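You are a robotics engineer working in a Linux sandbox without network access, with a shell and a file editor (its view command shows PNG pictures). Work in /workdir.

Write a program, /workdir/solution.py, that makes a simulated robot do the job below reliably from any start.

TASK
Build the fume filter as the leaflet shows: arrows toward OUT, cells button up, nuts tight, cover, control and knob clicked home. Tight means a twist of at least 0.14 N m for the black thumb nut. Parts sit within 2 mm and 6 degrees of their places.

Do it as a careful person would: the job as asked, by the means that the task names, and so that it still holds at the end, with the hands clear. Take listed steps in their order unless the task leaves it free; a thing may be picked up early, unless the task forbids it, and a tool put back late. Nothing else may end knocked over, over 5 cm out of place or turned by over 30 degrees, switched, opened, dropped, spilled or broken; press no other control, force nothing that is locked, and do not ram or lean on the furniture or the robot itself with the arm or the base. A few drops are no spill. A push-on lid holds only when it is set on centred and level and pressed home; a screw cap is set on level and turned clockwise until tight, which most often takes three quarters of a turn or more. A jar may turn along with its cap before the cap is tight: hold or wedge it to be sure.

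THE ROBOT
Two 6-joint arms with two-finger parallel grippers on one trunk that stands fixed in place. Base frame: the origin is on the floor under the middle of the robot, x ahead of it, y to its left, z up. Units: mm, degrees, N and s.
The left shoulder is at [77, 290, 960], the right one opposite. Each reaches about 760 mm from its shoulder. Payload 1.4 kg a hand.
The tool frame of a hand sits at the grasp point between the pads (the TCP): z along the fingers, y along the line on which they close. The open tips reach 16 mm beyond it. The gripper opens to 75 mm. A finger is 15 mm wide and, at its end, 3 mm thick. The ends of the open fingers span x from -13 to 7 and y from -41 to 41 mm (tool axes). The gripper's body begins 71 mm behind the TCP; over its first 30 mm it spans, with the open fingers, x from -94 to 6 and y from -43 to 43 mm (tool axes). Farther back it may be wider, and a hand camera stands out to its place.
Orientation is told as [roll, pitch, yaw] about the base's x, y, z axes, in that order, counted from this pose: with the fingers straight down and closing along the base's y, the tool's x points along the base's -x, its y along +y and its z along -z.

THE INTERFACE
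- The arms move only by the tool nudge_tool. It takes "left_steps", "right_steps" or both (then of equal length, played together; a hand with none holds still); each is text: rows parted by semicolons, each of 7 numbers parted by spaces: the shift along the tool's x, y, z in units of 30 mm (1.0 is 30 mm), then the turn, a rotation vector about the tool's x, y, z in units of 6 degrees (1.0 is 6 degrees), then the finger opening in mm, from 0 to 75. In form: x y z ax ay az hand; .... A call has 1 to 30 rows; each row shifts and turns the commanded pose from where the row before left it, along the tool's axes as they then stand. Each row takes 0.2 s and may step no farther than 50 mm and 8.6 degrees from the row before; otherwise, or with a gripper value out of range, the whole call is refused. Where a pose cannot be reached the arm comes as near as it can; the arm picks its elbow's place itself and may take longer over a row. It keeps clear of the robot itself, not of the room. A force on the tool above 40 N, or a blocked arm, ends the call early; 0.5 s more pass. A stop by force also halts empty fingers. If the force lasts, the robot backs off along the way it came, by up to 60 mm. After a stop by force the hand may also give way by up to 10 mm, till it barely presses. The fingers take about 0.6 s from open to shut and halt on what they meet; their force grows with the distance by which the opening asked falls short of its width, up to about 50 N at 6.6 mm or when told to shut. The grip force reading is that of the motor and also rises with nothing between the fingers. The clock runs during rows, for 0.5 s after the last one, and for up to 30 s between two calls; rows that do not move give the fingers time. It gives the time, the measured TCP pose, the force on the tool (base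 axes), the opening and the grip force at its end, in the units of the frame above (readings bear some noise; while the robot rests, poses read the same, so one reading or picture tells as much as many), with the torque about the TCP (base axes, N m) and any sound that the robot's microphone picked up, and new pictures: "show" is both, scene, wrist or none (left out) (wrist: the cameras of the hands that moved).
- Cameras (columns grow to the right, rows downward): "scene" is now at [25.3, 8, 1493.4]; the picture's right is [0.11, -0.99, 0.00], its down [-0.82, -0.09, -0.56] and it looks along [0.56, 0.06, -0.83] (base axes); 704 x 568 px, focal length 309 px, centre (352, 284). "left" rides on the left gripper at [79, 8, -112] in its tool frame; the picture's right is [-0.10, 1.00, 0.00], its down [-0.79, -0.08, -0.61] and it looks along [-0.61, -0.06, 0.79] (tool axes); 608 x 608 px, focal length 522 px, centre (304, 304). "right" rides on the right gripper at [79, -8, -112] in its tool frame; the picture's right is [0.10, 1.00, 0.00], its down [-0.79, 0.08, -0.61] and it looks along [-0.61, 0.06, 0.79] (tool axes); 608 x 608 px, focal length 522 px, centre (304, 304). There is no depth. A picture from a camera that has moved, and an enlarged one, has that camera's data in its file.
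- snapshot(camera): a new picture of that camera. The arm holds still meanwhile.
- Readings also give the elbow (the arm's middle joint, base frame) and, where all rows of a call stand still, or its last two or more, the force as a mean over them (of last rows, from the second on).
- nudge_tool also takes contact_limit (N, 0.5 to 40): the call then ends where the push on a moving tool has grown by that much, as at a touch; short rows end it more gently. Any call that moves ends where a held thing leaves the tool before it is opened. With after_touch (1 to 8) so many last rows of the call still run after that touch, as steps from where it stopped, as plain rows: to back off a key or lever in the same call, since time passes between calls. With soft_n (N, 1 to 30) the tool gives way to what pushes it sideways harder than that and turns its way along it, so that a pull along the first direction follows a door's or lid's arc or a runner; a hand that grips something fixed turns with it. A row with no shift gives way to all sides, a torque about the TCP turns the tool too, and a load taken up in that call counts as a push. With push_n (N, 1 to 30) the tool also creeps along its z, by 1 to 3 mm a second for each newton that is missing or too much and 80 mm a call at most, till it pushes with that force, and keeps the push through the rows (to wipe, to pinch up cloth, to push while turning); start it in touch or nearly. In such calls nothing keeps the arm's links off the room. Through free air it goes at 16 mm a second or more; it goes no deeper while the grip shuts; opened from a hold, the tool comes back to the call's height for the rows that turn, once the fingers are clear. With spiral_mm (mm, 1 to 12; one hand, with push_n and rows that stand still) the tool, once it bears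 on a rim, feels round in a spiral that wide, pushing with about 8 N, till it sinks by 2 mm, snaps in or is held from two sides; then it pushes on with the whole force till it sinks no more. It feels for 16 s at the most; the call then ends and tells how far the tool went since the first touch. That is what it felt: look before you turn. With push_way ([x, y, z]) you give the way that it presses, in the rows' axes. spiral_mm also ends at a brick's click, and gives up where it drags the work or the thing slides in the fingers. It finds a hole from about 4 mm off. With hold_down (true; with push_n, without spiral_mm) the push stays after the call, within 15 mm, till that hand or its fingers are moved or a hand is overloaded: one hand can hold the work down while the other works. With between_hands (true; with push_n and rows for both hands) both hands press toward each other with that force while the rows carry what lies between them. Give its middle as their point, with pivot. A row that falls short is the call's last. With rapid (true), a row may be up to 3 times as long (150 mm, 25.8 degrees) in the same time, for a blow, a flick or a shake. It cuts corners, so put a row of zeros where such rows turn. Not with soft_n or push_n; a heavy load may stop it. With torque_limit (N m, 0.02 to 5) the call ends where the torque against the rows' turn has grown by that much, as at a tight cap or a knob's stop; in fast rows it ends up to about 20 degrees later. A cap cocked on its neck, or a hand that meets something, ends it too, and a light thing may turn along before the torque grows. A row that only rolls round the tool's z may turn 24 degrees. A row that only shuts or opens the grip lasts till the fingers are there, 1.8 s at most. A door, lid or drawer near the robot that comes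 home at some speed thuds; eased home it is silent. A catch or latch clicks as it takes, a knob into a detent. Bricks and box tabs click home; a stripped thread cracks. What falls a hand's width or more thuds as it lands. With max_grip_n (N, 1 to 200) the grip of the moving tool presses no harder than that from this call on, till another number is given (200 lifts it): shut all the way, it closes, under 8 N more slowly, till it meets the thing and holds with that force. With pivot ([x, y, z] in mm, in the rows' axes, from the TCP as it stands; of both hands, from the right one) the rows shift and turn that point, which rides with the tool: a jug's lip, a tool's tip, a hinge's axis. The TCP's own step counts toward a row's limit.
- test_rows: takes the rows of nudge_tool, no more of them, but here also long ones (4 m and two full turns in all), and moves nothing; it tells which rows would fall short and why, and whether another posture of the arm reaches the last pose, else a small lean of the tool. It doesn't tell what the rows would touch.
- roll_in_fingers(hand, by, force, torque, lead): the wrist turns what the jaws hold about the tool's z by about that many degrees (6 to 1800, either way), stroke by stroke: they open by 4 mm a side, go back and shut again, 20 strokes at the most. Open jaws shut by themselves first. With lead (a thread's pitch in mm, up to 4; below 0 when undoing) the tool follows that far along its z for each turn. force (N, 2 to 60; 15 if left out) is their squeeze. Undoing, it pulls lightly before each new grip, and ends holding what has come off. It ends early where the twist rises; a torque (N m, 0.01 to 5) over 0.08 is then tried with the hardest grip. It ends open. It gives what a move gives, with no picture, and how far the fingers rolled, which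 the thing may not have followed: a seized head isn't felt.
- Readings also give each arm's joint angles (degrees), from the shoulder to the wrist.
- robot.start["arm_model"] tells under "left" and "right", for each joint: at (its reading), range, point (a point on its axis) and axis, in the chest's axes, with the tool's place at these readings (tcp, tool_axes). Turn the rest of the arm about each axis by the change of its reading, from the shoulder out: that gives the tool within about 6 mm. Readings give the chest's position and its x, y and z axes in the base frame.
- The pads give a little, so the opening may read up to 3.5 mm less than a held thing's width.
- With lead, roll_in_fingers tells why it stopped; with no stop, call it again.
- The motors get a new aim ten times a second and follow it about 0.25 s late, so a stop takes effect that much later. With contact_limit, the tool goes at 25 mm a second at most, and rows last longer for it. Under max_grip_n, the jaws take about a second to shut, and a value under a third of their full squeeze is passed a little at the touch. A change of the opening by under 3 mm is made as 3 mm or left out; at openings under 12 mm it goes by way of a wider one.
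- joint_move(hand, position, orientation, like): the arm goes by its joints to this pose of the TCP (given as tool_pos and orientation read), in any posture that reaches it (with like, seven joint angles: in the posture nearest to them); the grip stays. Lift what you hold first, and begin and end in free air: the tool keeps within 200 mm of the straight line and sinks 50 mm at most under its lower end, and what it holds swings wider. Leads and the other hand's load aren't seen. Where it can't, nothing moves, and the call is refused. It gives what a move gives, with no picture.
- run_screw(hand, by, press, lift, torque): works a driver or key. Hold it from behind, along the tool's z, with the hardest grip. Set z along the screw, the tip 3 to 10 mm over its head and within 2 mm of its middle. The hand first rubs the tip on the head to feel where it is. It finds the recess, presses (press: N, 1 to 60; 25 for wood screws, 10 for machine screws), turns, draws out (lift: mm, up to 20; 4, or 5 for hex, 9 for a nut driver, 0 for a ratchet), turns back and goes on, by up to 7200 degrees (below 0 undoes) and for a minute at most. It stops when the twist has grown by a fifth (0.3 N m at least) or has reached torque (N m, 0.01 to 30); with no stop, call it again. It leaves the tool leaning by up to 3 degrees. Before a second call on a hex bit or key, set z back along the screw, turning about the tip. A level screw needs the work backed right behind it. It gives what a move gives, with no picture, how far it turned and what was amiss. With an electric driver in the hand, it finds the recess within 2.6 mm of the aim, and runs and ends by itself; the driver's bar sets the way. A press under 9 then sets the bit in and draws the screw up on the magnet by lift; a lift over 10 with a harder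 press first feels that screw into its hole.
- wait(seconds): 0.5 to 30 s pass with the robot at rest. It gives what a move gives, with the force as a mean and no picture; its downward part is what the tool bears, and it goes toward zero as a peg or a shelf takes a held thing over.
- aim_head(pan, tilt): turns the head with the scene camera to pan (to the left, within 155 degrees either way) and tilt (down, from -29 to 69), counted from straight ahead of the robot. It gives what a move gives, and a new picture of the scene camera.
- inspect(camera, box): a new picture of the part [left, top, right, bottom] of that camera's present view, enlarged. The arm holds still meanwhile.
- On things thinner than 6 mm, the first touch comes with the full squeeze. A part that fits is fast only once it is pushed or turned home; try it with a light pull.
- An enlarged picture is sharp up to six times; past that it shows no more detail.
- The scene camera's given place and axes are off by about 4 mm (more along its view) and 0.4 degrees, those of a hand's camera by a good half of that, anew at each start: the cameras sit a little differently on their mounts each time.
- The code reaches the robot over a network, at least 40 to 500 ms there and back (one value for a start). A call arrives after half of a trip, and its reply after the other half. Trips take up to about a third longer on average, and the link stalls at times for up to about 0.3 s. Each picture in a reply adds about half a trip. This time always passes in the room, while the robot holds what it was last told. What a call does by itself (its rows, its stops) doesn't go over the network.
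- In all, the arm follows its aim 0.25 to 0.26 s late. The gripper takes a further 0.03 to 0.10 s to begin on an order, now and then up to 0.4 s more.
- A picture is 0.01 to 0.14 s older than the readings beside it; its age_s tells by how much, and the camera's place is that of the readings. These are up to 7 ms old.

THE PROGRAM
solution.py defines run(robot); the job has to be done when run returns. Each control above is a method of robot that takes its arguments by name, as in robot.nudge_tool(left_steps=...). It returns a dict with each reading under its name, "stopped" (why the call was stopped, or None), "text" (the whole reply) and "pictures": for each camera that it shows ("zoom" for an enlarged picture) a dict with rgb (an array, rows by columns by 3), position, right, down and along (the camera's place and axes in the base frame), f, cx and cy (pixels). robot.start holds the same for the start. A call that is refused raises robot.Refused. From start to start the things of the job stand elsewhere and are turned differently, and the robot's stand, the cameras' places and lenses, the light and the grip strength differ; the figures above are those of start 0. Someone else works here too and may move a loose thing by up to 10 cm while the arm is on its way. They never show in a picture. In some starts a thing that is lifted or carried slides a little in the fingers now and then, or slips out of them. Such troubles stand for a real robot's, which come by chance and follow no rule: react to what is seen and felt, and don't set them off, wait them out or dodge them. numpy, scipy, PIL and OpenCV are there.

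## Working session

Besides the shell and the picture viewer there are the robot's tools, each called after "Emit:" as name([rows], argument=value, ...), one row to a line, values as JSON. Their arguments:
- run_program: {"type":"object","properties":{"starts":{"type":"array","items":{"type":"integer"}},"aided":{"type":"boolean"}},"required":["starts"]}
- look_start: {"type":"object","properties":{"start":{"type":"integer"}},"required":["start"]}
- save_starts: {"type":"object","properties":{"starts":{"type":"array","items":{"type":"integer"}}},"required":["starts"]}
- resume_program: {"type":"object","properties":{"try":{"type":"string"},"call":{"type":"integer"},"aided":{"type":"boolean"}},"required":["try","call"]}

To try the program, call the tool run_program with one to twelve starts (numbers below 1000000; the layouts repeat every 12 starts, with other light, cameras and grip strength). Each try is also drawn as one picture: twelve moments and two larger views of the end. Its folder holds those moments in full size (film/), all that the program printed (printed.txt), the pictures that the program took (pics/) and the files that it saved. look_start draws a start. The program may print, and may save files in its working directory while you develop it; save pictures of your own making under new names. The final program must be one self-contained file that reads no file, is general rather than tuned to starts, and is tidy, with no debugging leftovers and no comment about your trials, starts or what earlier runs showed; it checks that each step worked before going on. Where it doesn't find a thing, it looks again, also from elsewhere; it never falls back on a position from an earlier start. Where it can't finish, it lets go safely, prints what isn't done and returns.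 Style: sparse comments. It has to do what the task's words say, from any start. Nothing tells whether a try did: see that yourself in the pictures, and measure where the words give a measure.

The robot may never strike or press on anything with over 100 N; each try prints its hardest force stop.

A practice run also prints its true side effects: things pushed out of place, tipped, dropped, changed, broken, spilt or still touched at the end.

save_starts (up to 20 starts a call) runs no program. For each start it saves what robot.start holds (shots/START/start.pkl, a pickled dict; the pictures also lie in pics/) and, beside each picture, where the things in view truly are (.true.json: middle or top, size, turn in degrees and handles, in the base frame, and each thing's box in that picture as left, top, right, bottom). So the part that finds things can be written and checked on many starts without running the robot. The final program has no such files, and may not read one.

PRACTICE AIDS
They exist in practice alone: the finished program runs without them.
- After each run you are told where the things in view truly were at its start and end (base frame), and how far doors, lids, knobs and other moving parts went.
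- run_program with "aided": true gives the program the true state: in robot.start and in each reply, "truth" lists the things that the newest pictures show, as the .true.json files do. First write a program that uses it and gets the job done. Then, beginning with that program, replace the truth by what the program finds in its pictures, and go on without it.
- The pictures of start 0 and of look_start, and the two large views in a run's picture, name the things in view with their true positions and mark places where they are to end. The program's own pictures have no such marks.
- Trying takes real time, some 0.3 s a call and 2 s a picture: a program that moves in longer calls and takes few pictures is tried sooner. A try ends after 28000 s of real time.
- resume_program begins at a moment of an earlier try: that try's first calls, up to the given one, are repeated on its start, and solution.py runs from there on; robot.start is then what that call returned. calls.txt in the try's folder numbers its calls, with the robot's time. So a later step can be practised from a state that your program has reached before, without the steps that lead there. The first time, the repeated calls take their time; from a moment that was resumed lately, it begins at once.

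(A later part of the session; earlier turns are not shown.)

```bash
cd /workdir; grep -v "look" runs/019_start0/log.txt | cut -c1-200 | head -130
```

```text
  14    15 survey level 734.82 missing [] real 16
  14    15 MARK 
  14    15 aside speed control [416.9 -77.1 744.8] [ 440.  -335.   744.8] right
  20    33   settle [-1.  -0.8  0.4] 0.47 [-0.1 -0.5  0.8 -0.4 -0.1 -0.1] [ 35.  49.  78.  52.  87. -29.]
  21    35  take speed control [-0.5  0.4 -0.4  0.   0.   0.1]
  23    37  gap 23.10 24.00 29.30
  27    49   settle [-1.5 -1.8 -0.9] 0.39 [-0.4  0.1  0.2  0.  -0.2 -0.2] [-5. 44. 92. 44. 87. -9.]
  33    57 drag left 3.81 [425.  -45.  734.8]
  42    77   settle [0.1 2.2 2. ] 1.15 [-0.2 -0.3  0.1  0.3 -0.  -0.1] [35. 52. 63. 34. 96. 14.]
  45    83   settle [-0.1  2.1 -0.1] 1.09 [-0.1 -0.4  0.9 -0.5  0.1  0.1] [35. 51. 64. 33. 96. 14.]
  46    85  take base [ 1.  -1.1  1.8 -0.  -0.2  0.1]
  48    87  gap 10.90 12.00 50.20
  54   100 MARK 
  54   100 fetch grille [447.3 379.  759.8] left 1.77 0.00
  58   110   settle [-0.9  0.3 -1.7] 0.33 [-0.1  0.2  0.1 -0.   0.  -0.1] [-13.  27. 112.  20.  89.  -0.]
  59   111  take grille [-0.6 -0.3 -1.   0.2 -0.1 -0.1]
  61   114  gap 9.20 10.00 30.10
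  66   128   settle [-0.  -0.7 -0.2] 0.82 [ 0.   0.  -0.  -0.1 -0.1  0.1] [37. 50. 68. 39. 87. -4.]
  68   128  lined [-0.6 -1.7 -1.  -0.5 -0.6 -0.1] [-0.3 -1.9 -1. ] in hand [ 5.1 -0.1 27.7]
  71   136   settle [-0.6  0.5 -1.1] 0.57 [ 0.   0.   0.2 -0.1  0.  -0.2] [37. 51. 67. 41. 87. -5.]
  73   136  lined [-0.6 -0.2 -1.2  0.1 -0.2 -0.3] [-0.5 -0.1 -1.2] in hand [ 5.  -0.1 27.9]
  74   138  down [-1.2 -1.3  0.1  0.1 -0.3 -0.3] [0.2, 0.1, 3.3] 
  79   144 SEAT grille [-59.4  10.   31. ] [ 0.1  0.1  0.  -0.   0.1 -0.2] true [-58.9   9.6  31. ] yaw 0.00 tilt 0 [746.0, 796.0] real 93
  79   144 MARK 
  79   144 fetch grille [697.5 118.4 759.8] left 6.87 0.00
  85   155   settle [0.4 1.8 3.2] 0.98 [-0.2 -0.6  0.5 -0.2  0.   0. ] [ 12.  65.  50.  24.  77. -12.]
  86   157  take grille [-0.1 -0.9  1.7 -0.  -0.2 -0. ]
  88   160  gap 9.20 10.00 28.80
  93   174   settle [-1.2  1.5 -2.5] 1.42 [-0.   0.2  0.1  0.2 -0.  -0. ] [ 52.  32. 110.  -6.  95.   9.]
  96   181   settle [-0.1  1.4 -1. ] 1.53 [-0.1 -0.   0.3 -0.3 -0.1  0.1] [ 52.  32. 111.  -6.  95.   9.]
  99   189   settle [-1.6 -0.4  0.5] 2.08 [ 0.2 -0.2  0.1  0.1  0.1  0.1] [ 52.  32. 110.  -6.  95.   9.]
 102   196   settle [-0.5  0.2 -1.3] 0.44 [ 0.1  0.2 -0.2  0.2  0.1 -0.1] [ 52.  32. 110.  -6.  95.   9.]
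 104   196  lined [-3.6  3.   0.4 -1.2 -2.9 -0.4] [-2.3  2.5  0.4] in hand [-2.1  0.4 29.5]
 107   204   settle [ 1.6 -1.7  2.4] 1.63 [-0.1 -0.1 -0.3  0.1 -0.2 -0. ] [ 51.  34. 105.   1.  94.   9.]
 110   212   settle [ 0.7 -1.6  1.9] 1.55 [ 0.  -0.1 -0.2 -0.  -0.1 -0.2] [ 52.  34. 105.   0.  94.   9.]
 113   220   settle [ 2.8 -2.1  1.5] 2.58 [-0.   0.2 -0.4 -0.2  0.2 -0.2] [ 51.  34. 104.   0.  94.   9.]
 116   227   settle [ 2.6 -1.2  1.5] 2.40 [-0.2  0.1 -0.4 -0.  -0.1  0. ] [ 51.  34. 104.   0.  94.   9.]
 119   234   settle [ 0.6 -2.1  1.1] 2.05 [ 0.  -0.  -0.  -0.4 -0.2 -0.1] [ 51.  34. 105.   0.  94.   9.]
 121   234  lined [ 0.7 -1.7  3.  -2.1 -1.6 -0.5] [ 1.5 -2.6  3. ] in hand [-2.3  0.5 27.9]
 124   243   settle [-0.4  3.3  4. ] 3.54 [-0.2 -0.5 -0.7  2.  -0.1 -0.2] [ 51.  35. 101.   7.  94.   9.]
 127   250   settle [ 2.4 -2.6  3.3] 2.55 [-0.1 -0.1 -0.5 -0.  -0.2 -0.2] [ 51.  35. 101.   5.  94.   9.]
 130   258   settle [ 1.4 -1.9  3.2] 1.72 [-0.  -0.  -0.7  0.6 -0.1 -0. ] [ 51.  35. 101.   5.  94.   9.]
 133   265   settle [-2.5  3.   3.1] 2.84 [-0.  -0.7 -0.1  1.5 -0.2 -0.3] [ 51.  35. 101.   6.  94.   9.]
 136   273   settle [-1.8  3.6  3.1] 3.31 [-0.1 -0.6 -0.4  1.9 -0.1 -0.2] [ 51.  35. 101.   7.  94.   9.]
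 138   273  lined [-1.5  3.4  4.   0.5  0.6 -0. ] [-1.8  3.6  4. ] in hand [-2.5  0.5 27.6]
 141   281   settle [-2.   3.3  4. ] 3.04 [ 0.1 -0.6 -0.6  2.1  0.4  0.3] [ 52.  35. 101.   7.  94.  10.]
 144   288   settle [-2.5  2.5  3.8] 2.51 [ 0.1 -0.6 -0.4  1.8  0.  -0.1] [ 52.  35. 101.   7.  94.   9.]
 147   296   settle [ 2.6 -1.7  3.2] 2.37 [-0.1 -0.2 -0.1 -0.3  0.1  0. ] [ 52.  35. 101.   5.  94.   9.]
 150   303   settle [-3.4  3.8  2.1] 3.67 [ 0.1 -0.7  0.   1.5  0.1  0. ] [ 52.  35. 101.   6.  94.   9.]
 153   311   settle [ 1.6 -2.2  2.5] 2.00 [ 0.1 -0.2  0.2 -0.7  0.1 -0.1] [ 52.  35. 101.   4.  94.   9.]
 155   311  lined [ 2.  -2.1  3.4 -1.9 -1.8 -0.1] [ 2.8 -2.9  3.4] in hand [-2.9  0.6 27. ]
 158   319  down [-4.5  3.  12.8  0.7  0.3 -0.1] [-4.1, 4.7, 13.4] 
 163   325 SEAT grille [59.4 10.  31. ] [ 0.4 -0.1  0.1  0.   0.6 -0.8] true [59.4 11.3 38. ] yaw 0.00 tilt 5 [751.0, 806.0] real 214
 163   325 MARK 
 163   325 fetch dust filter [402.1 198.2 759.8] left 2.28 13.50
 167   334   settle [-0.7  1.5 -1.8] 0.94 [-0.2  0.2  0.2 -0.1 -0.   0. ] [ 18.  20. 121.  22. 103.  43.]
 168   336  take dust filter [-2.2  0.  -1.5  0.1  0.3 -0. ]
 170   339  gap 11.40 12.00 20.40
 175   352   settle [-0.2  1.1  1.3] 1.04 [-0.  -0.4  0.3 -0.   0.1  0.1] [38. 50. 68. 40. 87. -2.]
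 178   360   settle [-0.6  0.3 -1.8] 0.55 [-0.   0.3 -0.2  0.1 -0.1 -0.1] [38. 51. 68. 40. 86. -2.]
 180   360  lined [-2.2 -1.8 -1.9 -0.6 -0.4 -1.5] [-2.  -2.  -1.9] in hand [ 6.4 -0.3 27.9]
 183   368   settle [-0.7 -0.3 -0.3] 0.93 [ 0.  -0.   0.1 -0.  -0.1  0.1] [38. 51. 66. 42. 87. -1.]
 185   368  lined [-0.2 -0.2 -0.  -0.2  0.2  0. ] [-0.3 -0.3 -0. ] in hand [ 6.3 -0.4 27.9]
 186   371  down [-1.7 -1.3  4.7 -0.1  0.  -0.1] [-1.5, 0.4, 4.6] 
 191   376 SEAT dust filter [-44.6  10.   31. ] [-0.3 -0.2 -0.1 -0.   0.1 -0.5] true [-44.5  10.6  31. ] yaw 0.00 tilt 0 [746.0, 796.0] real 249
 191   376 MARK 
 191   376 fetch pleated filter [574.9 235.9 759.8] left 9.15 1.50
 195   389   settle [1.  1.7 0.4] 0.81 [-0.1 -0.1  0.1 -0.2  0.3 -0.1] [  2.  60.  54.  64.  91. 101.]
 196   391  take pleated filter [-0.7 -1.5 -0.6 -0.1 -0.1 -0.2]
 198   394  gap 49.40 50.00 18.90
 204   416   settle [-3.6  1.9 -3.4] 5.72 [ 0.1 -0.4  1.6 -0.6 -0.2 -0.1] [ 48.  64.  44.  71.  92. -85.]
 207   424   settle [-5.6  4.8 -2.9] 10.49 [ 0.1 -0.   0.8  0.7  0.   0.2] [ 48.  64.  43.  72.  92. -84.]
 210   433   settle [-3.4  3.7 -2.9] 7.24 [ 0.  -0.2  1.   0.  -0.   0. ] [ 48.  64.  44.  71.  92. -85.]
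 213   441   settle [-2.7  2.6 -3.6] 5.36 [ 0.   0.4  0.1  0.4 -0.  -0. ] [ 48.  65.  43.  72.  92. -85.]
 216   449   settle [ 2.8 -3.6  1.4] 6.49 [ 0.  -0.6  0.8 -1.3 -0.  -0. ] [ 48.  64.  43.  70.  92. -85.]
 218   449  lined [ 1.9 -6.7  3.6 -2.6  0.7 -0.1] [ 1.5 -7.8  3.6] in hand [ 1.9  0.1 23.5]
 221   458   settle [ 1.3 -2.5  1.1] 3.88 [-0.  -0.1 -0.1 -0.3 -0.3  0.1] [ 48.  65.  43.  71.  95. -84.]
 224   466   settle [-0.3 -0.5 -1.3] 0.47 [ 0.  -0.3  0.8 -0.7 -0.1 -0. ] [ 48.  64.  43.  70.  95. -84.]
 226   466  lined [-0.5 -2.  -1.7 -1.4  1.  -0.4] [-0.9 -2.6 -1.7] in hand [ 1.1  0.1 23.5]
 229   475   settle [-0.2  0.6 -2.3] 0.85 [-0.  -0.8  2.1 -1.6  0.  -0.2] [ 49.  65.  43.  71.  97. -83.]
 231   475  lined [-0.3 -0.9 -2.6 -0.2 -0.1 -0.2] [-0.2 -1.  -2.6] in hand [ 1.   0.1 23.6]
 232   478  down [-2.6 -1.4 15.8  1.  -1.4 -1. ] [1.7, -6.3, 10.1] 
 237   484 SEAT pleated filter [-22.8  10.   31. ] [-1.6  0.3 -0.2 -0.2 -0.7 -0.4] true [-12.7   9.9  38. ] yaw 180.00 tilt 76 [760.0, 795.0] real 322
 237   484 MARK 
 237   484 fetch carbon cartridge [488.1 261.  759.8] left 1.74 13.50
 241   495   settle [-0.5  2.2 -1.3] 1.17 [-0.2 -0.1  0.5 -0.5  0.  -0.5] [  4.  32. 103.  23.  89.  -1.]
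 244   502   settle [-0.6  0.5 -1. ] 0.28 [-0.1 -0.   0.3 -0.3 -0.   0.2] [  4.  32. 103.  23.  89.  -0.]
 245   504  take carbon cartridge [-1.3 -0.3 -0.4  0.1  0.  -0.3]
 247   506  gap 14.20 15.00 18.50
 248   508    > nudge_tool stopped in row 6 (left hand): the held thing left the tool; the commanded pose is now the measured one
 250   512 Traceback (most recent call last):
  File "solution.py", line 1413, in run
    try: go(robot)
         ~~^^^^^^^
  File "solution.py", line 1420, in go
    B.set_in(st); dbg.mark(B)
    ~~~~~~~~^^^^
  File "solution.py", line 1316, in set_in
    goal = self.line_up(arm, part, step, plan.seat)
  File "solution.py", line 1286, in line_up
    ~~~~~~~~~^^^^^^^^^^^
    raise Changed(f'the {target.kind.name} is not where it was')
<run_path>.Changed: the carbon cartridge is not where it was
```

```bash
cd /workdir && ls && wc -l src/*.py dev/*.py
```

```text
dev
pics
runs
shots
solution.py
src
start0
   186 src/a_geo.py
    95 src/b_parts.py
   128 src/c_see.py
   136 src/d_find.py
   285 src/e_arm.py
   143 src/f_bench.py
   170 src/g_plan.py
   181 src/h_job.py
   127 dev/ba.py
    21 dev/ba_base.py
    35 dev/ba_base2.py
     5 dev/build.py
    17 dev/calls.py
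    27 dev/data.py
    85 dev/dbg.py
    54 dev/dims.py
    56 dev/fing.py
    91 dev/kin.py
    45 dev/lib0.py
    41 dev/measure.py
    16 dev/mont.py
    25 dev/plot.py
    41 dev/shapes_par.py
    18 dev/t_find.py
    22 dev/t_plan.py
     5 dev/x1.py
    23 dev/x2.py
  2078 total
```

```bash
cd /workdir && cat src/a_geo.py src/b_parts.py
```

```text
"""Builds the fume filter: finds the parts by colour and outline, brings the base within
reach, and sets each part in by the hand cameras, checking every step."""
import itertools
from types import SimpleNamespace

import cv2
import numpy as np
from scipy.linalg import block_diag
from scipy.spatial import ConvexHull
from scipy.spatial.transform import Rotation

DEG = np.pi / 180
UP = np.array([0.0, 0.0, 1.0])
norm = np.linalg.norm


# ---------------------------------------------------------------- frames

def frame(R=None, p=(0, 0, 0)):
    T = np.eye(4)
    if R is not None:
        T[:3, :3] = R
    T[:3, 3] = p
    return T


def shift(x, y, z):
    return frame(p=(x, y, z))


def turn(axis, degrees):
    i, j = (axis + 1) % 3, (axis + 2) % 3
    T = np.eye(4)
    T[i, i] = T[j, j] = np.cos(degrees * DEG)
    T[j, i] = np.sin(degrees * DEG)
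    T[i, j] = -T[j, i]
    return T


def inv(T):
    return frame(T[:3, :3].T, -T[:3, :3].T @ T[:3, 3])


def apply(T, P):
    return np.asarray(P, float) @ T[:3, :3].T + T[:3, 3]


def moved(T, x):
    """T shifted by x[:3] and turned about its own origin by x[3:] (degrees, outer axes)."""
    return frame(cv2.Rodrigues(np.asarray(x[3:], float) * DEG)[0] @ T[:3, :3], T[:3, 3] + x[:3])


def offset(A, B):
    """The x with moved(A, x) == B."""
    return np.r_[B[:3, 3] - A[:3, 3], Rotation.from_matrix(B[:3, :3] @ A[:3, :3].T).as_rotvec() / DEG]


def raised(T, h):
    return shift(0, 0, h) @ T


def angle(a, b):
    return np.arccos(np.clip(a @ b / (norm(a) * norm(b)), -1, 1)) / DEG


def bearing(v):
    return np.arctan2(v[1], v[0]) / DEG


def wrap(a, period=360):
    return (a + period / 2) % period - period / 2


# ---------------------------------------------------------------- shapes

class Solid:
    """A convex piece. Its edge samples are rows of point, tangent, two face normals, sharpness."""

    def __init__(self, points, drawn=True, step=2.5):
        hull = ConvexHull(points)
        eq = hull.equations
        self.corners = hull.points[hull.vertices]
        self.planes = np.unique(eq.round(5), axis=0)
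        self.mid = (self.corners.min(0) + self.corners.max(0)) / 2
        self.radius = norm(self.corners - self.mid, axis=1).max()
        rows = [np.zeros((0, 13))]
        for i, k in itertools.product(range(len(eq) * drawn), range(3)):
            j = hull.neighbors[i, k]
            fold = eq[i, :3] @ eq[j, :3]
            if j > i and fold < 0.9999:
                a, b = hull.points[np.delete(hull.simplices[i], k)]
                if norm(b - a) > 1.45 or fold < 0.95 and norm(b - a) > 0.5:
                    rows.append(stroke(a, b, eq[i, :3], eq[j, :3], fold < 0.5, step))
        self.edges = np.vstack(rows)


def stroke(a, b, n1=UP, n2=UP, sharp=True, step=2.5):
    a, b = np.array(a, float), np.array(b, float)
    n = max(1, round(norm(b - a) / step))
    rest = np.r_[(b - a) / norm(b - a), n1, n2, sharp]
    return np.c_[a + np.outer((np.arange(n) + 0.5) / n, b - a), np.tile(rest, (n, 1))]


def outline(points):
    return np.vstack([stroke(a, b) for a, b in zip(points, np.roll(points, 1, 0))])


def circle(r, z, x=0, y=0, n=32):
    a = np.arange(n) * 2 * np.pi / n
    return np.c_[x + 1.003 * r * np.cos(a), y + 1.003 * r * np.sin(a), np.full(n, z)]


def rect(w, d, z, x=0, y=0, r=0):
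    arc = np.linspace(0, 90, 4 if r > 2 else 2 if r else 1)
    return np.array([(x + sx * (w / 2 - r) + r * np.cos((a + 90 * k) * DEG),
                      y + sy * (d / 2 - r) + r * np.sin((a + 90 * k) * DEG), z)
                     for k, (sx, sy) in enumerate(((1, 1), (-1, 1), (-1, -1), (1, -1))) for a in arc])


def block(w, d, z0, z1, x=0, y=0, top=0, foot=0, r=0, **kw):
    levels = ((z0, foot), (z0 + foot, 0), (z1 - top, 0), (z1, top))
    return Solid(np.vstack([rect(w - 2 * c, d - 2 * c, z, x, y, max(r - c, 0)) for z, c in levels]), **kw)


def drum(r, z0, z1, x=0, y=0, top=0, foot=0, n=32, **kw):
    levels = ((z0, foot), (z0 + foot, 0), (z1 - top, 0), (z1, top))
    return Solid(np.vstack([circle(r - c, z, x, y, n) for z, c in levels]), **kw)


class Shape:
    def __init__(self, solids, marks=()):
        self.solids = solids
        self.edges = np.vstack([s.edges for s in solids] + list(marks))
        self.corners = np.vstack([s.corners for s in solids])
        self.low, self.high = self.corners.min(0), self.corners.max(0)
        self.mid = (self.low + self.high) / 2
        self.radius = norm(self.corners - self.mid, axis=1).max()

    def hides(self, eye, P, grow):
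        """Which of the points P lie behind the shape, swollen by grow, as seen from eye."""
        d = P - eye
        length = norm(d, axis=1)
        out = np.zeros(len(P), bool)

        def passing(piece, among):
            c = piece.mid - eye
            t = np.clip(d[among] @ c / length[among], 0, length[among])
            return among[c @ c - 2 * t * (d[among] @ c) / length[among] + t * t < (piece.radius + abs(grow)) ** 2]

        near = passing(self, np.arange(len(P)))
        for s in self.solids if len(near) else ():
            k = passing(s, near)
            rate = d[k] @ s.planes[:, :3].T
            t = (grow - s.planes[:, :3] @ eye - s.planes[:, 3]) / np.where(abs(rate) < 1e-9, 1e-9, rate)
            enter = np.where(rate <= -1e-9, t, 0).max(1)
            leave = np.where(rate > -1e-9, t, 1).min(1)
            out[k] |= enter < np.minimum(leave, 1)
        return out

    def distance(self, P, within=25.0):
        """A lower bound of each point's distance from the shape, cut off at within."""
        out = np.full(len(P), within)
        near = np.flatnonzero(((P > self.low - within) & (P < self.high + within)).all(1))
        for s in self.solids if len(near) else ():
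            out[near] = np.minimum(out[near], (P[near] @ s.planes[:, :3].T + s.planes[:, 3]).max(1))
        return out


class Node:
    """A frame that rides on its parent: a hand, a finger, a camera or a part."""

    def __init__(self, T, parent=None, shape=None, grow=-0.2):
        self.T, self.parent, self.shape, self.grow = T, parent, shape, grow

    @property
    def world(self):
        return self.T if self.parent is None else self.parent.world @ self.T

    def chain(self):
        return [self] + (self.parent.chain() if self.parent else [])

    def attach(self, parent):
        self.T = self.world if parent is None else inv(parent.world) @ self.world
        self.parent = parent


# ---------------------------------------------------------------- the kit

CHANNEL, POST, FLOOR = 10, 42, 6
RIBS = (-66.3, -52.5, -36.7, -8.9, 9.9, 28.7, 52.5, 66.3)
SLOTS = [(a + b) / 2 for a, b in zip(RIBS, RIBS[1:])]
HOLDER, SOCKET = (-42, -47), (44, -46)


def base_shape():
    solids = [block(150, 126, 2, FLOOR, top=0.5, foot=0.3, r=6, step=4),
              block(56.1, 28.1, 5, 21, *HOLDER, top=0.3, r=1.4),
              block(35.4, 29.6, 5, 12.2, *SOCKET, top=0.8)]
    marks = [outline(rect(31, 24.9, 12.2, *SOCKET))]
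    for s in (1, -1):
        solids += [block(135.5, 4.4, 5, 27, 0, CHANNEL + s * 27.7, top=1.1, step=4),
                   drum(6, 5, 56.6, 0, CHANNEL + s * POST, top=0.6, n=20),
                   drum(3, 55, 80, 0, CHANNEL + s * POST, top=1.2, n=12)]
        solids += [block(2.8, 6.7, 5, 26, x, CHANNEL + s * 24.65, top=1.0, step=5) for x in RIBS]
        marks.append(outline(circle(9.3, 21, HOLDER[0] + 13 * s, HOLDER[1])))
    return Shape(solids, marks)


def panel_shape(t, corner=1.0):
    face = rect(50, 50, 0, r=corner)
    return Shape([Solid([(x, y, z) for x in (-t / 2, t / 2) for y, z, _ in face])])


def hood_shape():
    solids = [block(136, 60, 6.5, 9.5, top=0.4), block(60, 14, 8, 23.5, top=1.5, r=2)]
    for s in (1, -1):
        solids += [block(136, 3, -23.5, 6.5, 0, s * 28.5), block(24, 25, 6.5, 9.5, 0, s * 41.5, r=1.5)]
    return Shape(solids, [outline(circle(3.5, 9.5, 0, s * POST, 16)) for s in (1, -1)])


class Kind:
    """axes: which of x, y, z it may be turned half round and stay the same."""

    def __init__(self, name, shape, colour, axes='', is_round=False, squeeze=20, bite=11, handle=None):
        self.name, self.shape, self.colour, self.is_round = name, shape, colour, is_round
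        self.squeeze, self.bite = squeeze, bite
        self.twins = [np.eye(4)] + [turn('xyz'.index(a), 180) for a in axes]
        self.size = shape.high - shape.low
        self.handle = np.array(handle or (shape.mid, self.size / 2), float)


BASE = Kind('base', base_shape(), 'grey', '', False, 50, 16, ((0, CHANNEL - POST, 42), (6, 6, 14.6)))
GRILLE = Kind('grille', panel_shape(10), 'slate', 'xyz')
DUST = Kind('dust filter', panel_shape(12), 'green', 'xyz')
PLEATED = Kind('pleated filter', panel_shape(24), 'blue')
CARBON = Kind('carbon cartridge', panel_shape(15), 'orange', 'xyz')
FAN = Kind('fan', panel_shape(20, 1.8), 'black')
CELL = Kind('cell', Shape([drum(9, -17, 17, top=0.6, foot=0.6)], [outline(circle(7.6, 17, n=24))]),
            'purple', '', True, 25, 13)
COVER = Kind('cell cover', Shape([block(53, 27, -12, 12, top=1, r=1.6)]), 'yellow', 'z', squeeze=30)
CONTROL = Kind('speed control', Shape([block(30, 24, -10, 10, top=0.8, foot=0.5, r=0.8),
                                       drum(5, 9, 11, n=16), drum(3, 10, 20, top=1, n=12)]),
               'navy', 'z', squeeze=30, bite=9, handle=((0, 0, 0), (15, 12, 10)))
HOOD = Kind('hood', hood_shape(), 'teal', 'z', squeeze=45, handle=((0, 0, 16.5), (30, 7, 7)))
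RING = Kind('damper ring', Shape([drum(9, -4, 4, top=0.5, foot=0.5)]), 'red', 'x', True, 12, 6)
NUT = Kind('thumb nut', Shape([drum(11, -6.5, 6.5, top=0.4, foot=0.4)], [outline(circle(4.2, 6.5, n=16))]),
           'black', 'x', True, bite=9)
KNOB = Kind('knob', Shape([drum(10.1, -7, 7, top=1.1, foot=0.3)]), 'orange', '', True, 30, 9)
PLINTH = Shape([block(150, 126, 0, 80, r=6, step=4)])
PANELS = (GRILLE, DUST, PLEATED, CARBON, FAN)


class Step:
    """entry: the height over its seat at which the part meets its guide. drop: from how high it may be let go."""

    def __init__(self, kind, place, entry, drop=0, lean=35, press=0):
        self.kind, self.seat, self.entry, self.drop, self.lean, self.press = kind, shift(*place), entry, drop, lean, press


STEPS = [Step(kind, (SLOTS[slot], CHANNEL, FLOOR + 25), 20, 14, 42)
         for kind, slot in ((GRILLE, 0), (GRILLE, 6), (DUST, 1), (PLEATED, 2), (CARBON, 3), (CARBON, 4), (FAN, 5))]
STEPS += [Step(CELL, (HOLDER[0] + x, HOLDER[1], FLOOR + 17), 15, lean=22) for x in (13, -13)]
STEPS += [Step(COVER, (*HOLDER, 33), 19, lean=22), Step(CONTROL, (*SOCKET, FLOOR + 10), 6.2, lean=22),
          Step(HOOD, (0, CHANNEL, 50.1), 29.5, lean=12)]
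STEPS += [Step(RING, (0, CHANNEL + y, 63.6), 20.4, lean=22) for y in (POST, -POST)]
STEPS += [Step(NUT, (0, CHANNEL + y, 74.1), 12.4, lean=5) for y in (POST, -POST)]
STEPS += [Step(KNOB, (*SOCKET, 34.5), 8.5, lean=22)]


class Part(Node):
    def __init__(self, kind, T):
        super().__init__(T, None, kind.shape)
        self.kind, self.seat = kind, None


def resting(kind, R, x, y, table):
    """The pose of a part that lies on the table, turned by R."""
    T = frame(R[:3, :3], (x, y, table))
    return T if kind is BASE else raised(T, table - apply(T, kind.shape.corners)[:, 2].min())
```

```bash
cd /workdir && cat src/c_see.py src/d_find.py
```

```text
# ---------------------------------------------------------------- fitting outlines to pictures

def camera_frame(picture):
    u, _, vt = np.linalg.svd(np.array([picture['right'], picture['down'], picture['along']], float).T)
    return frame(u @ vt, picture['position'])


class View:
    def __init__(self, picture, camera):
        self.rgb, self.camera, self.f = picture['rgb'], camera, picture['f']
        self.centre = np.array([picture['cx'], picture['cy']]) - 0.5
        self.size = np.array(self.rgb.shape[1::-1])
        self.tone = cv2.GaussianBlur(np.log(self.rgb.astype(np.float32) + 15), (0, 0), 1.0)
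        self.gx, self.gy = (cv2.Sobel(self.tone, -1, i, 1 - i) / 8 for i in (1, 0))
        self.noise = max(float(np.median(norm(self.gx[::3, ::3], axis=2))), 0.003)

    def project(self, P):
        d = apply(inv(self.camera.world), P)
        return self.centre + self.f * d[..., :2] / np.maximum(d[..., 2:], 1), d[..., 2]

    def on_level(self, u, z):
        C = self.camera.world
        u = np.asarray(u, float)
        ray = np.concatenate([(u - self.centre) / self.f, np.ones(u.shape[:-1] + (1,))], -1) @ C[:3, :3].T
        return C[:3, 3] + ray * (z - C[2, 3]) / np.minimum(ray[..., 2:], -0.02)

    def inside(self, u, margin=4):
        return ((u > margin) & (u < self.size - 1 - margin)).all(-1)

    def contour(self, node, others):
        """The edge samples of node that this view should show."""
        W, eye = node.world, self.camera.world[:3, 3]
        E = node.shape.edges
        look = apply(inv(W), eye) - E[:, :3]
        a, b = (look * E[:, 6:9]).sum(1) > 0, (look * E[:, 9:12]).sum(1) > 0
        E = E[(a != b) | (a & (E[:, 12] > 0))]
        u, depth = self.project(apply(W, E[:, :3]))
        E = E[self.inside(u) & (depth > 20)]
        for other in [node] + [o for o in others if o is not node]:
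            if len(E):
                A = inv(other.world)
                grow = -0.2 if other is node else other.grow
                E = E[~other.shape.hides(apply(A, eye), apply(A @ W, E[:, :3]), grow)]
        return E

    def normals(self, node, E):
        W = node.world
        P = apply(W, E[:, :3])
        u, depth = self.project(P)
        t = self.project(P + 0.01 * E[:, 3:6] @ W[:3, :3].T)[0] - u
        t /= norm(t, axis=1, keepdims=True) + 1e-12
        return P, u, np.c_[-t[:, 1], t[:, 0]], depth

    def match(self, u, n, spread):
        """For each sample the offset along n to the likeliest picture edge, and its weight."""
        reach = int(min(2.5 * spread.max() + 2, 45))
        s = np.arange(-reach, reach + 1, dtype=np.float32)
        at = (u[:, None] + n[:, None] * s[:, None]).astype(np.float32)
        gx, gy = (cv2.remap(g, at, None, cv2.INTER_LINEAR) for g in (self.gx, self.gy))
        nx, ny = (n[:, k, None, None].astype(np.float32) for k in (0, 1))
        across, along = norm(gx * nx + gy * ny, axis=2), norm(gy * nx - gx * ny, axis=2)
        a, b, c = across[:, :-2], across[:, 1:-1], across[:, 2:]
        peak = (b > a) & (b >= c)
        where = s[1:-1] + np.where(peak, (a - c) / (2 * np.minimum(a - 2 * b + c, -1e-9)), 0)
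        power = np.maximum(b - 1.5 * along[:, 1:-1], 0) / (3 * self.noise)
        w = peak * power ** 2 / (1 + power ** 2) * np.minimum(power / 5, 1) ** 0.3
        w = w * np.exp(-0.5 * (where / spread[:, None]) ** 2)
        total = (w * w).sum(1)
        return (w * w * where).sum(1) / (total + 1e-12), w.max(1)

    def support(self, node, others, slack=0.45):
        """The share of the node's expected edges that the picture shows, and their number."""
        E = self.contour(node, others)
        if not len(E):
            return 0.0, 0
        _, u, n, depth = self.normals(node, E)
        return float(self.match(u, n, np.maximum(slack * self.f / depth, 1.0))[1].mean()), len(E)

    def best_shift(self, u, n, reach):
        """The shift in pixels that lays the samples on the most edges of their direction."""
        k = max(1, int(reach / 12))
        J = np.dstack([(self.gx ** 2).sum(2), (self.gx * self.gy).sum(2), (self.gy ** 2).sum(2)])
        power = J[..., 0] + J[..., 2]
        J = np.dstack([J[..., 0] - J[..., 2], 2 * J[..., 1]]) / (power + (5 * self.noise) ** 2)[..., None]
        J = cv2.GaussianBlur(J, (0, 0), max(k * 0.8, 1.0))
        g = np.arange(-(reach // k) * k, reach + 1, k)
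        X = np.clip(u[:, 0, None, None] + g + 0.5, 0, self.size[0] - 1).astype(int)
        Y = np.clip(u[:, 1, None, None] + g[:, None] + 0.5, 0, self.size[1] - 1).astype(int)
        way = np.c_[n[:, 0] ** 2 - n[:, 1] ** 2, 2 * n[:, 0] * n[:, 1]]
        score = (np.maximum(np.einsum('nyxc,nc->nyx', J[Y, X], way), 0) ** 1.5).mean(0)
        score *= 1 - 0.15 * (g ** 2 + g[:, None] ** 2) / reach ** 2
        y, x = np.unravel_index(score.argmax(), score.shape)
        return np.array([g[x], g[y]], float), float(score.max())


def fit(views, seen, free, others, spreads, prior=None):
    """Moves the free nodes (node: six sigmas or a covariance) till the edges of the seen ones lie on the
    pictures. Spreads are the search widths of the rounds, in mm. Returns each free node's covariance."""
    nodes = list(free)
    prior = {n: n.T for n in nodes} | (prior or {})
    stiff = block_diag(*(np.linalg.inv(c if np.ndim(c) == 2 else np.diag(np.square(c))) for c in free.values()))
    for k, spread in enumerate(spreads):
        if k % 3 == 0:
            samples = [(v, s, v.contour(s, others)) for v in views for s in seen]
        H = stiff.copy()
        g = stiff @ np.concatenate([offset(n.T, prior[n]) for n in nodes])
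        for v, s, E in samples:
            if len(E) < 3:
                continue
            P, u, n, depth = v.normals(s, E)
            scale = v.f / depth
            r, w = v.match(u, n, np.maximum(spread * scale, 0.8))
            w = w / (0.4 ** 2 + (0.15 * scale) ** 2 + (0.6 * spread * scale) ** 2)
            G = scale[:, None] * np.c_[n, -(n * (u - v.centre)).sum(1) / v.f] @ v.camera.world[:3, :3].T
            J = np.zeros((len(E), len(g)))
            for sign, chain in ((1, s.chain()), (-1, v.camera.chain())):
                for node in set(chain) & set(nodes):
                    A = node.parent.world[:3, :3] if node.parent else np.eye(3)
                    i = 6 * nodes.index(node)
                    J[:, i:i + 6] += sign * np.c_[G @ A, DEG * np.cross(P - node.world[:3, 3], G) @ A]
            H += J.T @ (J * w[:, None])
            g += J.T @ (w * r)
        for node, x in zip(nodes, np.linalg.solve(H, g).reshape(-1, 6)):
            node.T = moved(node.T, x)
    C = np.linalg.inv(H)
    return {n: C[6 * i:6 * i + 6, 6 * i:6 * i + 6] for i, n in enumerate(nodes)}


# ---------------------------------------------------------------- finding parts

# log(red / green), log(blue / green) and the range of log brightness, all against the table's
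PAINTS = {'grey': (0.17, -0.22, -0.5, 0.9), 'slate': (0.12, -0.10, -2.0, -0.1), 'black': (0.16, -0.15, -2.5, -0.15),
          'navy': (0.01, 0.14, -1.5, -0.1), 'blue': (-0.28, 0.35, -1.8, 0.3), 'green': (-0.50, -0.72, -1.8, 0.4),
          'teal': (-0.87, -0.19, -1.8, 0.5), 'red': (1.25, -0.23, -1.8, 0.5), 'orange': (0.87, -1.0, -1.8, 0.6),
          'yellow': (0.38, -1.55, -1.5, 0.8), 'purple': (0.45, 0.42, -1.5, 0.6)}
ON_TABLE = (1.5, 1.5, 0.05, 0.1, 0.1, 2.0)


def silhouette(view, shape, T, mask, corner=(0, 0)):
    for s in shape.solids:
        u, depth = view.project(apply(T, s.corners))
        if (depth > 5).sum() > 2:
            hull = cv2.convexHull(np.clip((u[depth > 5] - corner) * 8, -1e5, 1e5).round().astype(np.int32))
            cv2.fillConvexPoly(mask, hull, 1, shift=3)
    return mask


def covered(view, nodes):
    mask = np.zeros(view.rgb.shape[:2], np.uint8)
    for node in nodes:
        silhouette(view, node.shape, node.world, mask)
    return mask


def swell(mask, by):
    return cv2.dilate(mask.astype(np.uint8), cv2.getStructuringElement(cv2.MORPH_ELLIPSE, (2 * by + 1,) * 2))


def rests(kind, toppled):
    """The ways in which a kind can lie on the table, as turns from upright."""
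    ways = [np.eye(4)]
    if toppled and kind is not BASE:
        ways.append(turn(1, 90))
        if kind in (COVER, CONTROL):
            ways.append(turn(0, 90))
        if kind is HOOD:
            ways = [np.eye(4), turn(0, 166), turn(0, 46), turn(1, 90)]
    return ways


class Finder:
    """Tells the table from the parts in one view, and looks for parts of a kind."""

    def __init__(self, view, level, arms):
        self.view, self.level, self.arms = view, level, arms
        tone = np.log(cv2.GaussianBlur(view.rgb.astype(np.float32), (0, 0), 1.0) + 8)
        hue = np.dstack([tone[..., 0] - tone[..., 1], tone[..., 2] - tone[..., 1], tone.mean(2)])
        self.blind = swell(covered(view, arms), 6) > 0
        ground = view.on_level(np.dstack(np.indices(self.blind.shape)[::-1]), level)
        near = (abs(ground[..., 0] - 530) < 200) & (abs(ground[..., 1]) < 420) & ~self.blind
        sample = hue[near] if near.sum() > 2000 else hue.reshape(-1, 3)
        self.hue = hue - np.median(sample, axis=0)
        self.table = np.exp(-(norm(self.hue[..., :2], axis=2) / 0.085) ** 4) * (self.hue[..., 2] > -1.3)
        self.table[self.blind] = 0

    def paint(self, name):
        a, b, dark, bright = PAINTS[name]
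        strong = np.hypot(a, b) > 0.4
        start = np.array(PAINTS['grey'][:2]) * (name != 'blue') if strong else np.zeros(2)
        way, d = np.array([a, b]) - start, self.hue[..., :2] - start
        t = np.clip(d @ way / (way @ way), 0.45 if strong else 0.85, 1.5 if strong else 1.3)
        width = 0.05 + 0.17 * t * norm(way)
        like = np.exp(-(norm(d - t[..., None] * way, axis=2) / width) ** 4)
        lit = (self.hue[..., 2] > dark) & (self.hue[..., 2] < bright)
        return (like * lit * (1 - self.table) * ~self.blind).astype(np.float32)

    def merit(self, part, paint, known):
        """How well the view bears out a part at its pose; 0 where it speaks against it."""
        eye = self.view.camera.world[:3, 3]
        others = [k for k in known if k is not part]
        nearer = [k for k in others if norm(k.world[:3, 3] - eye) < norm(part.world[:3, 3] - eye)]
        body = covered(self.view, [part])
        shown = (body > 0) & ~self.blind & (covered(self.view, nearer) == 0)
        rim = (swell(body, 5) > swell(body, 2)) & ~self.blind & (swell(covered(self.view, others), 2) == 0)
        if shown.sum() < max(0.3 * body.sum(), 20) or not rim.any():
            return 0.0
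        edges, _ = self.view.support(part, others + self.arms, 1.0)
        own, bare, spill = paint[shown].mean(), self.table[shown].mean(), paint[rim].mean()
        if own < 0.12 or bare > 0.3 or spill > 0.45 or edges < 0.3 or self.table[rim].mean() < 0.15:
            return 0.0
        return max(edges + 0.5 * min(own, 0.6) - 1.5 * bare - spill + 0.2 * self.table[rim].mean(), 0.0)

    def guesses(self, kind, paint, known, toppled):
        view = self.view
        taken = swell(covered(view, known), 1) > 0
        fresh = paint * ~taken
        gain = (fresh + 0.25 * (1 - self.table - fresh) * ~(taken | self.blind) - self.table).astype(np.float32)
        blobs = cv2.morphologyEx((fresh > 0.5).astype(np.uint8), cv2.MORPH_OPEN, np.ones((2, 2), np.uint8))
        _, _, stats, centres = cv2.connectedComponentsWithStats(swell(blobs, 2))
        found = []
        for (left, top, w, h, area), centre in zip(stats[1:], centres[1:]):
            x, y, _ = view.on_level(centre, self.level + kind.size[2] / 2)
            scale = view.f / view.project(np.array([x, y, self.level]))[1]
            least = np.prod(np.sort(kind.size)[:2]) * scale ** 2
            if not (200 < x < 860 and abs(y) < 620 and 0.25 * least < area < 60 * least):
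                continue
            if self.table[max(top - 4, 0):top + h + 4, max(left - 4, 0):left + w + 4].mean() < 0.08:
                continue
            pad = int(kind.shape.radius * scale * 1.3) + 8
            region = [cv2.copyMakeBorder(m, *[2 * pad] * 4, cv2.BORDER_CONSTANT)
                      [top:top + h + 4 * pad, left:left + w + 4 * pad] for m in (gain, fresh)]
            for k, rest in enumerate(rests(kind, toppled)):
                span = 1 if kind.is_round and k == 0 else 360 if kind in (BASE, CONTROL, HOOD) else 180
                trials = []
                for yaw in range(0, span, 10):
                    T = resting(kind, turn(2, yaw) @ rest, x, y, self.level)
                    at = view.project(T[:3, 3])[0]
                    body = silhouette(view, kind.shape, T, np.zeros((2 * pad + 1,) * 2, np.uint8), at - pad)
                    score = sum(sign * cv2.matchTemplate(m, t.astype(np.float32), cv2.TM_CCORR) for sign, m, t in
                                ((1, region[0], body), (-0.7, region[1], swell(body, 4) - swell(body, 1))))
                    _, best, _, (u, v) = cv2.minMaxLoc(score)
                    T[:3, 3] = view.on_level((left + u - pad, top + v - pad), T[2, 3])
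                    trials.append((best / body.sum() * body.sum() ** 0.3, T))
                value = np.array([t[0] for t in trials])
                found += [trials[i] for i in np.argsort(-value)
                          if value[i] > 0 and value[i] >= max(value[i - 1], value[(i + 1) % len(value)])][:4]
        return [T for _, T in sorted(found, key=lambda t: -t[0])[:10]]

    def find(self, kind, known, toppled):
        """The best part of this kind that is not among the known ones, or None."""
        paint = self.paint(kind.colour)
        best, mark = None, 0.45
        for T in self.guesses(kind, paint, known, toppled):
            part = Part(kind, T)
            fit([self.view], [part], {part: (4, 4, 0.05, 0.1, 0.1, 8)}, known + self.arms, (3, 2, 2, 1.5, 1, 0.7))
            clash = any(k.shape.distance(apply(inv(k.world), T[None, :3, 3]))[0] < 0 for k in known)
            merit = 0 if clash else self.merit(part, paint, known)
            if merit > mark:
                best, mark = part, merit
        if best:
            best.merit = mark
        return best
```

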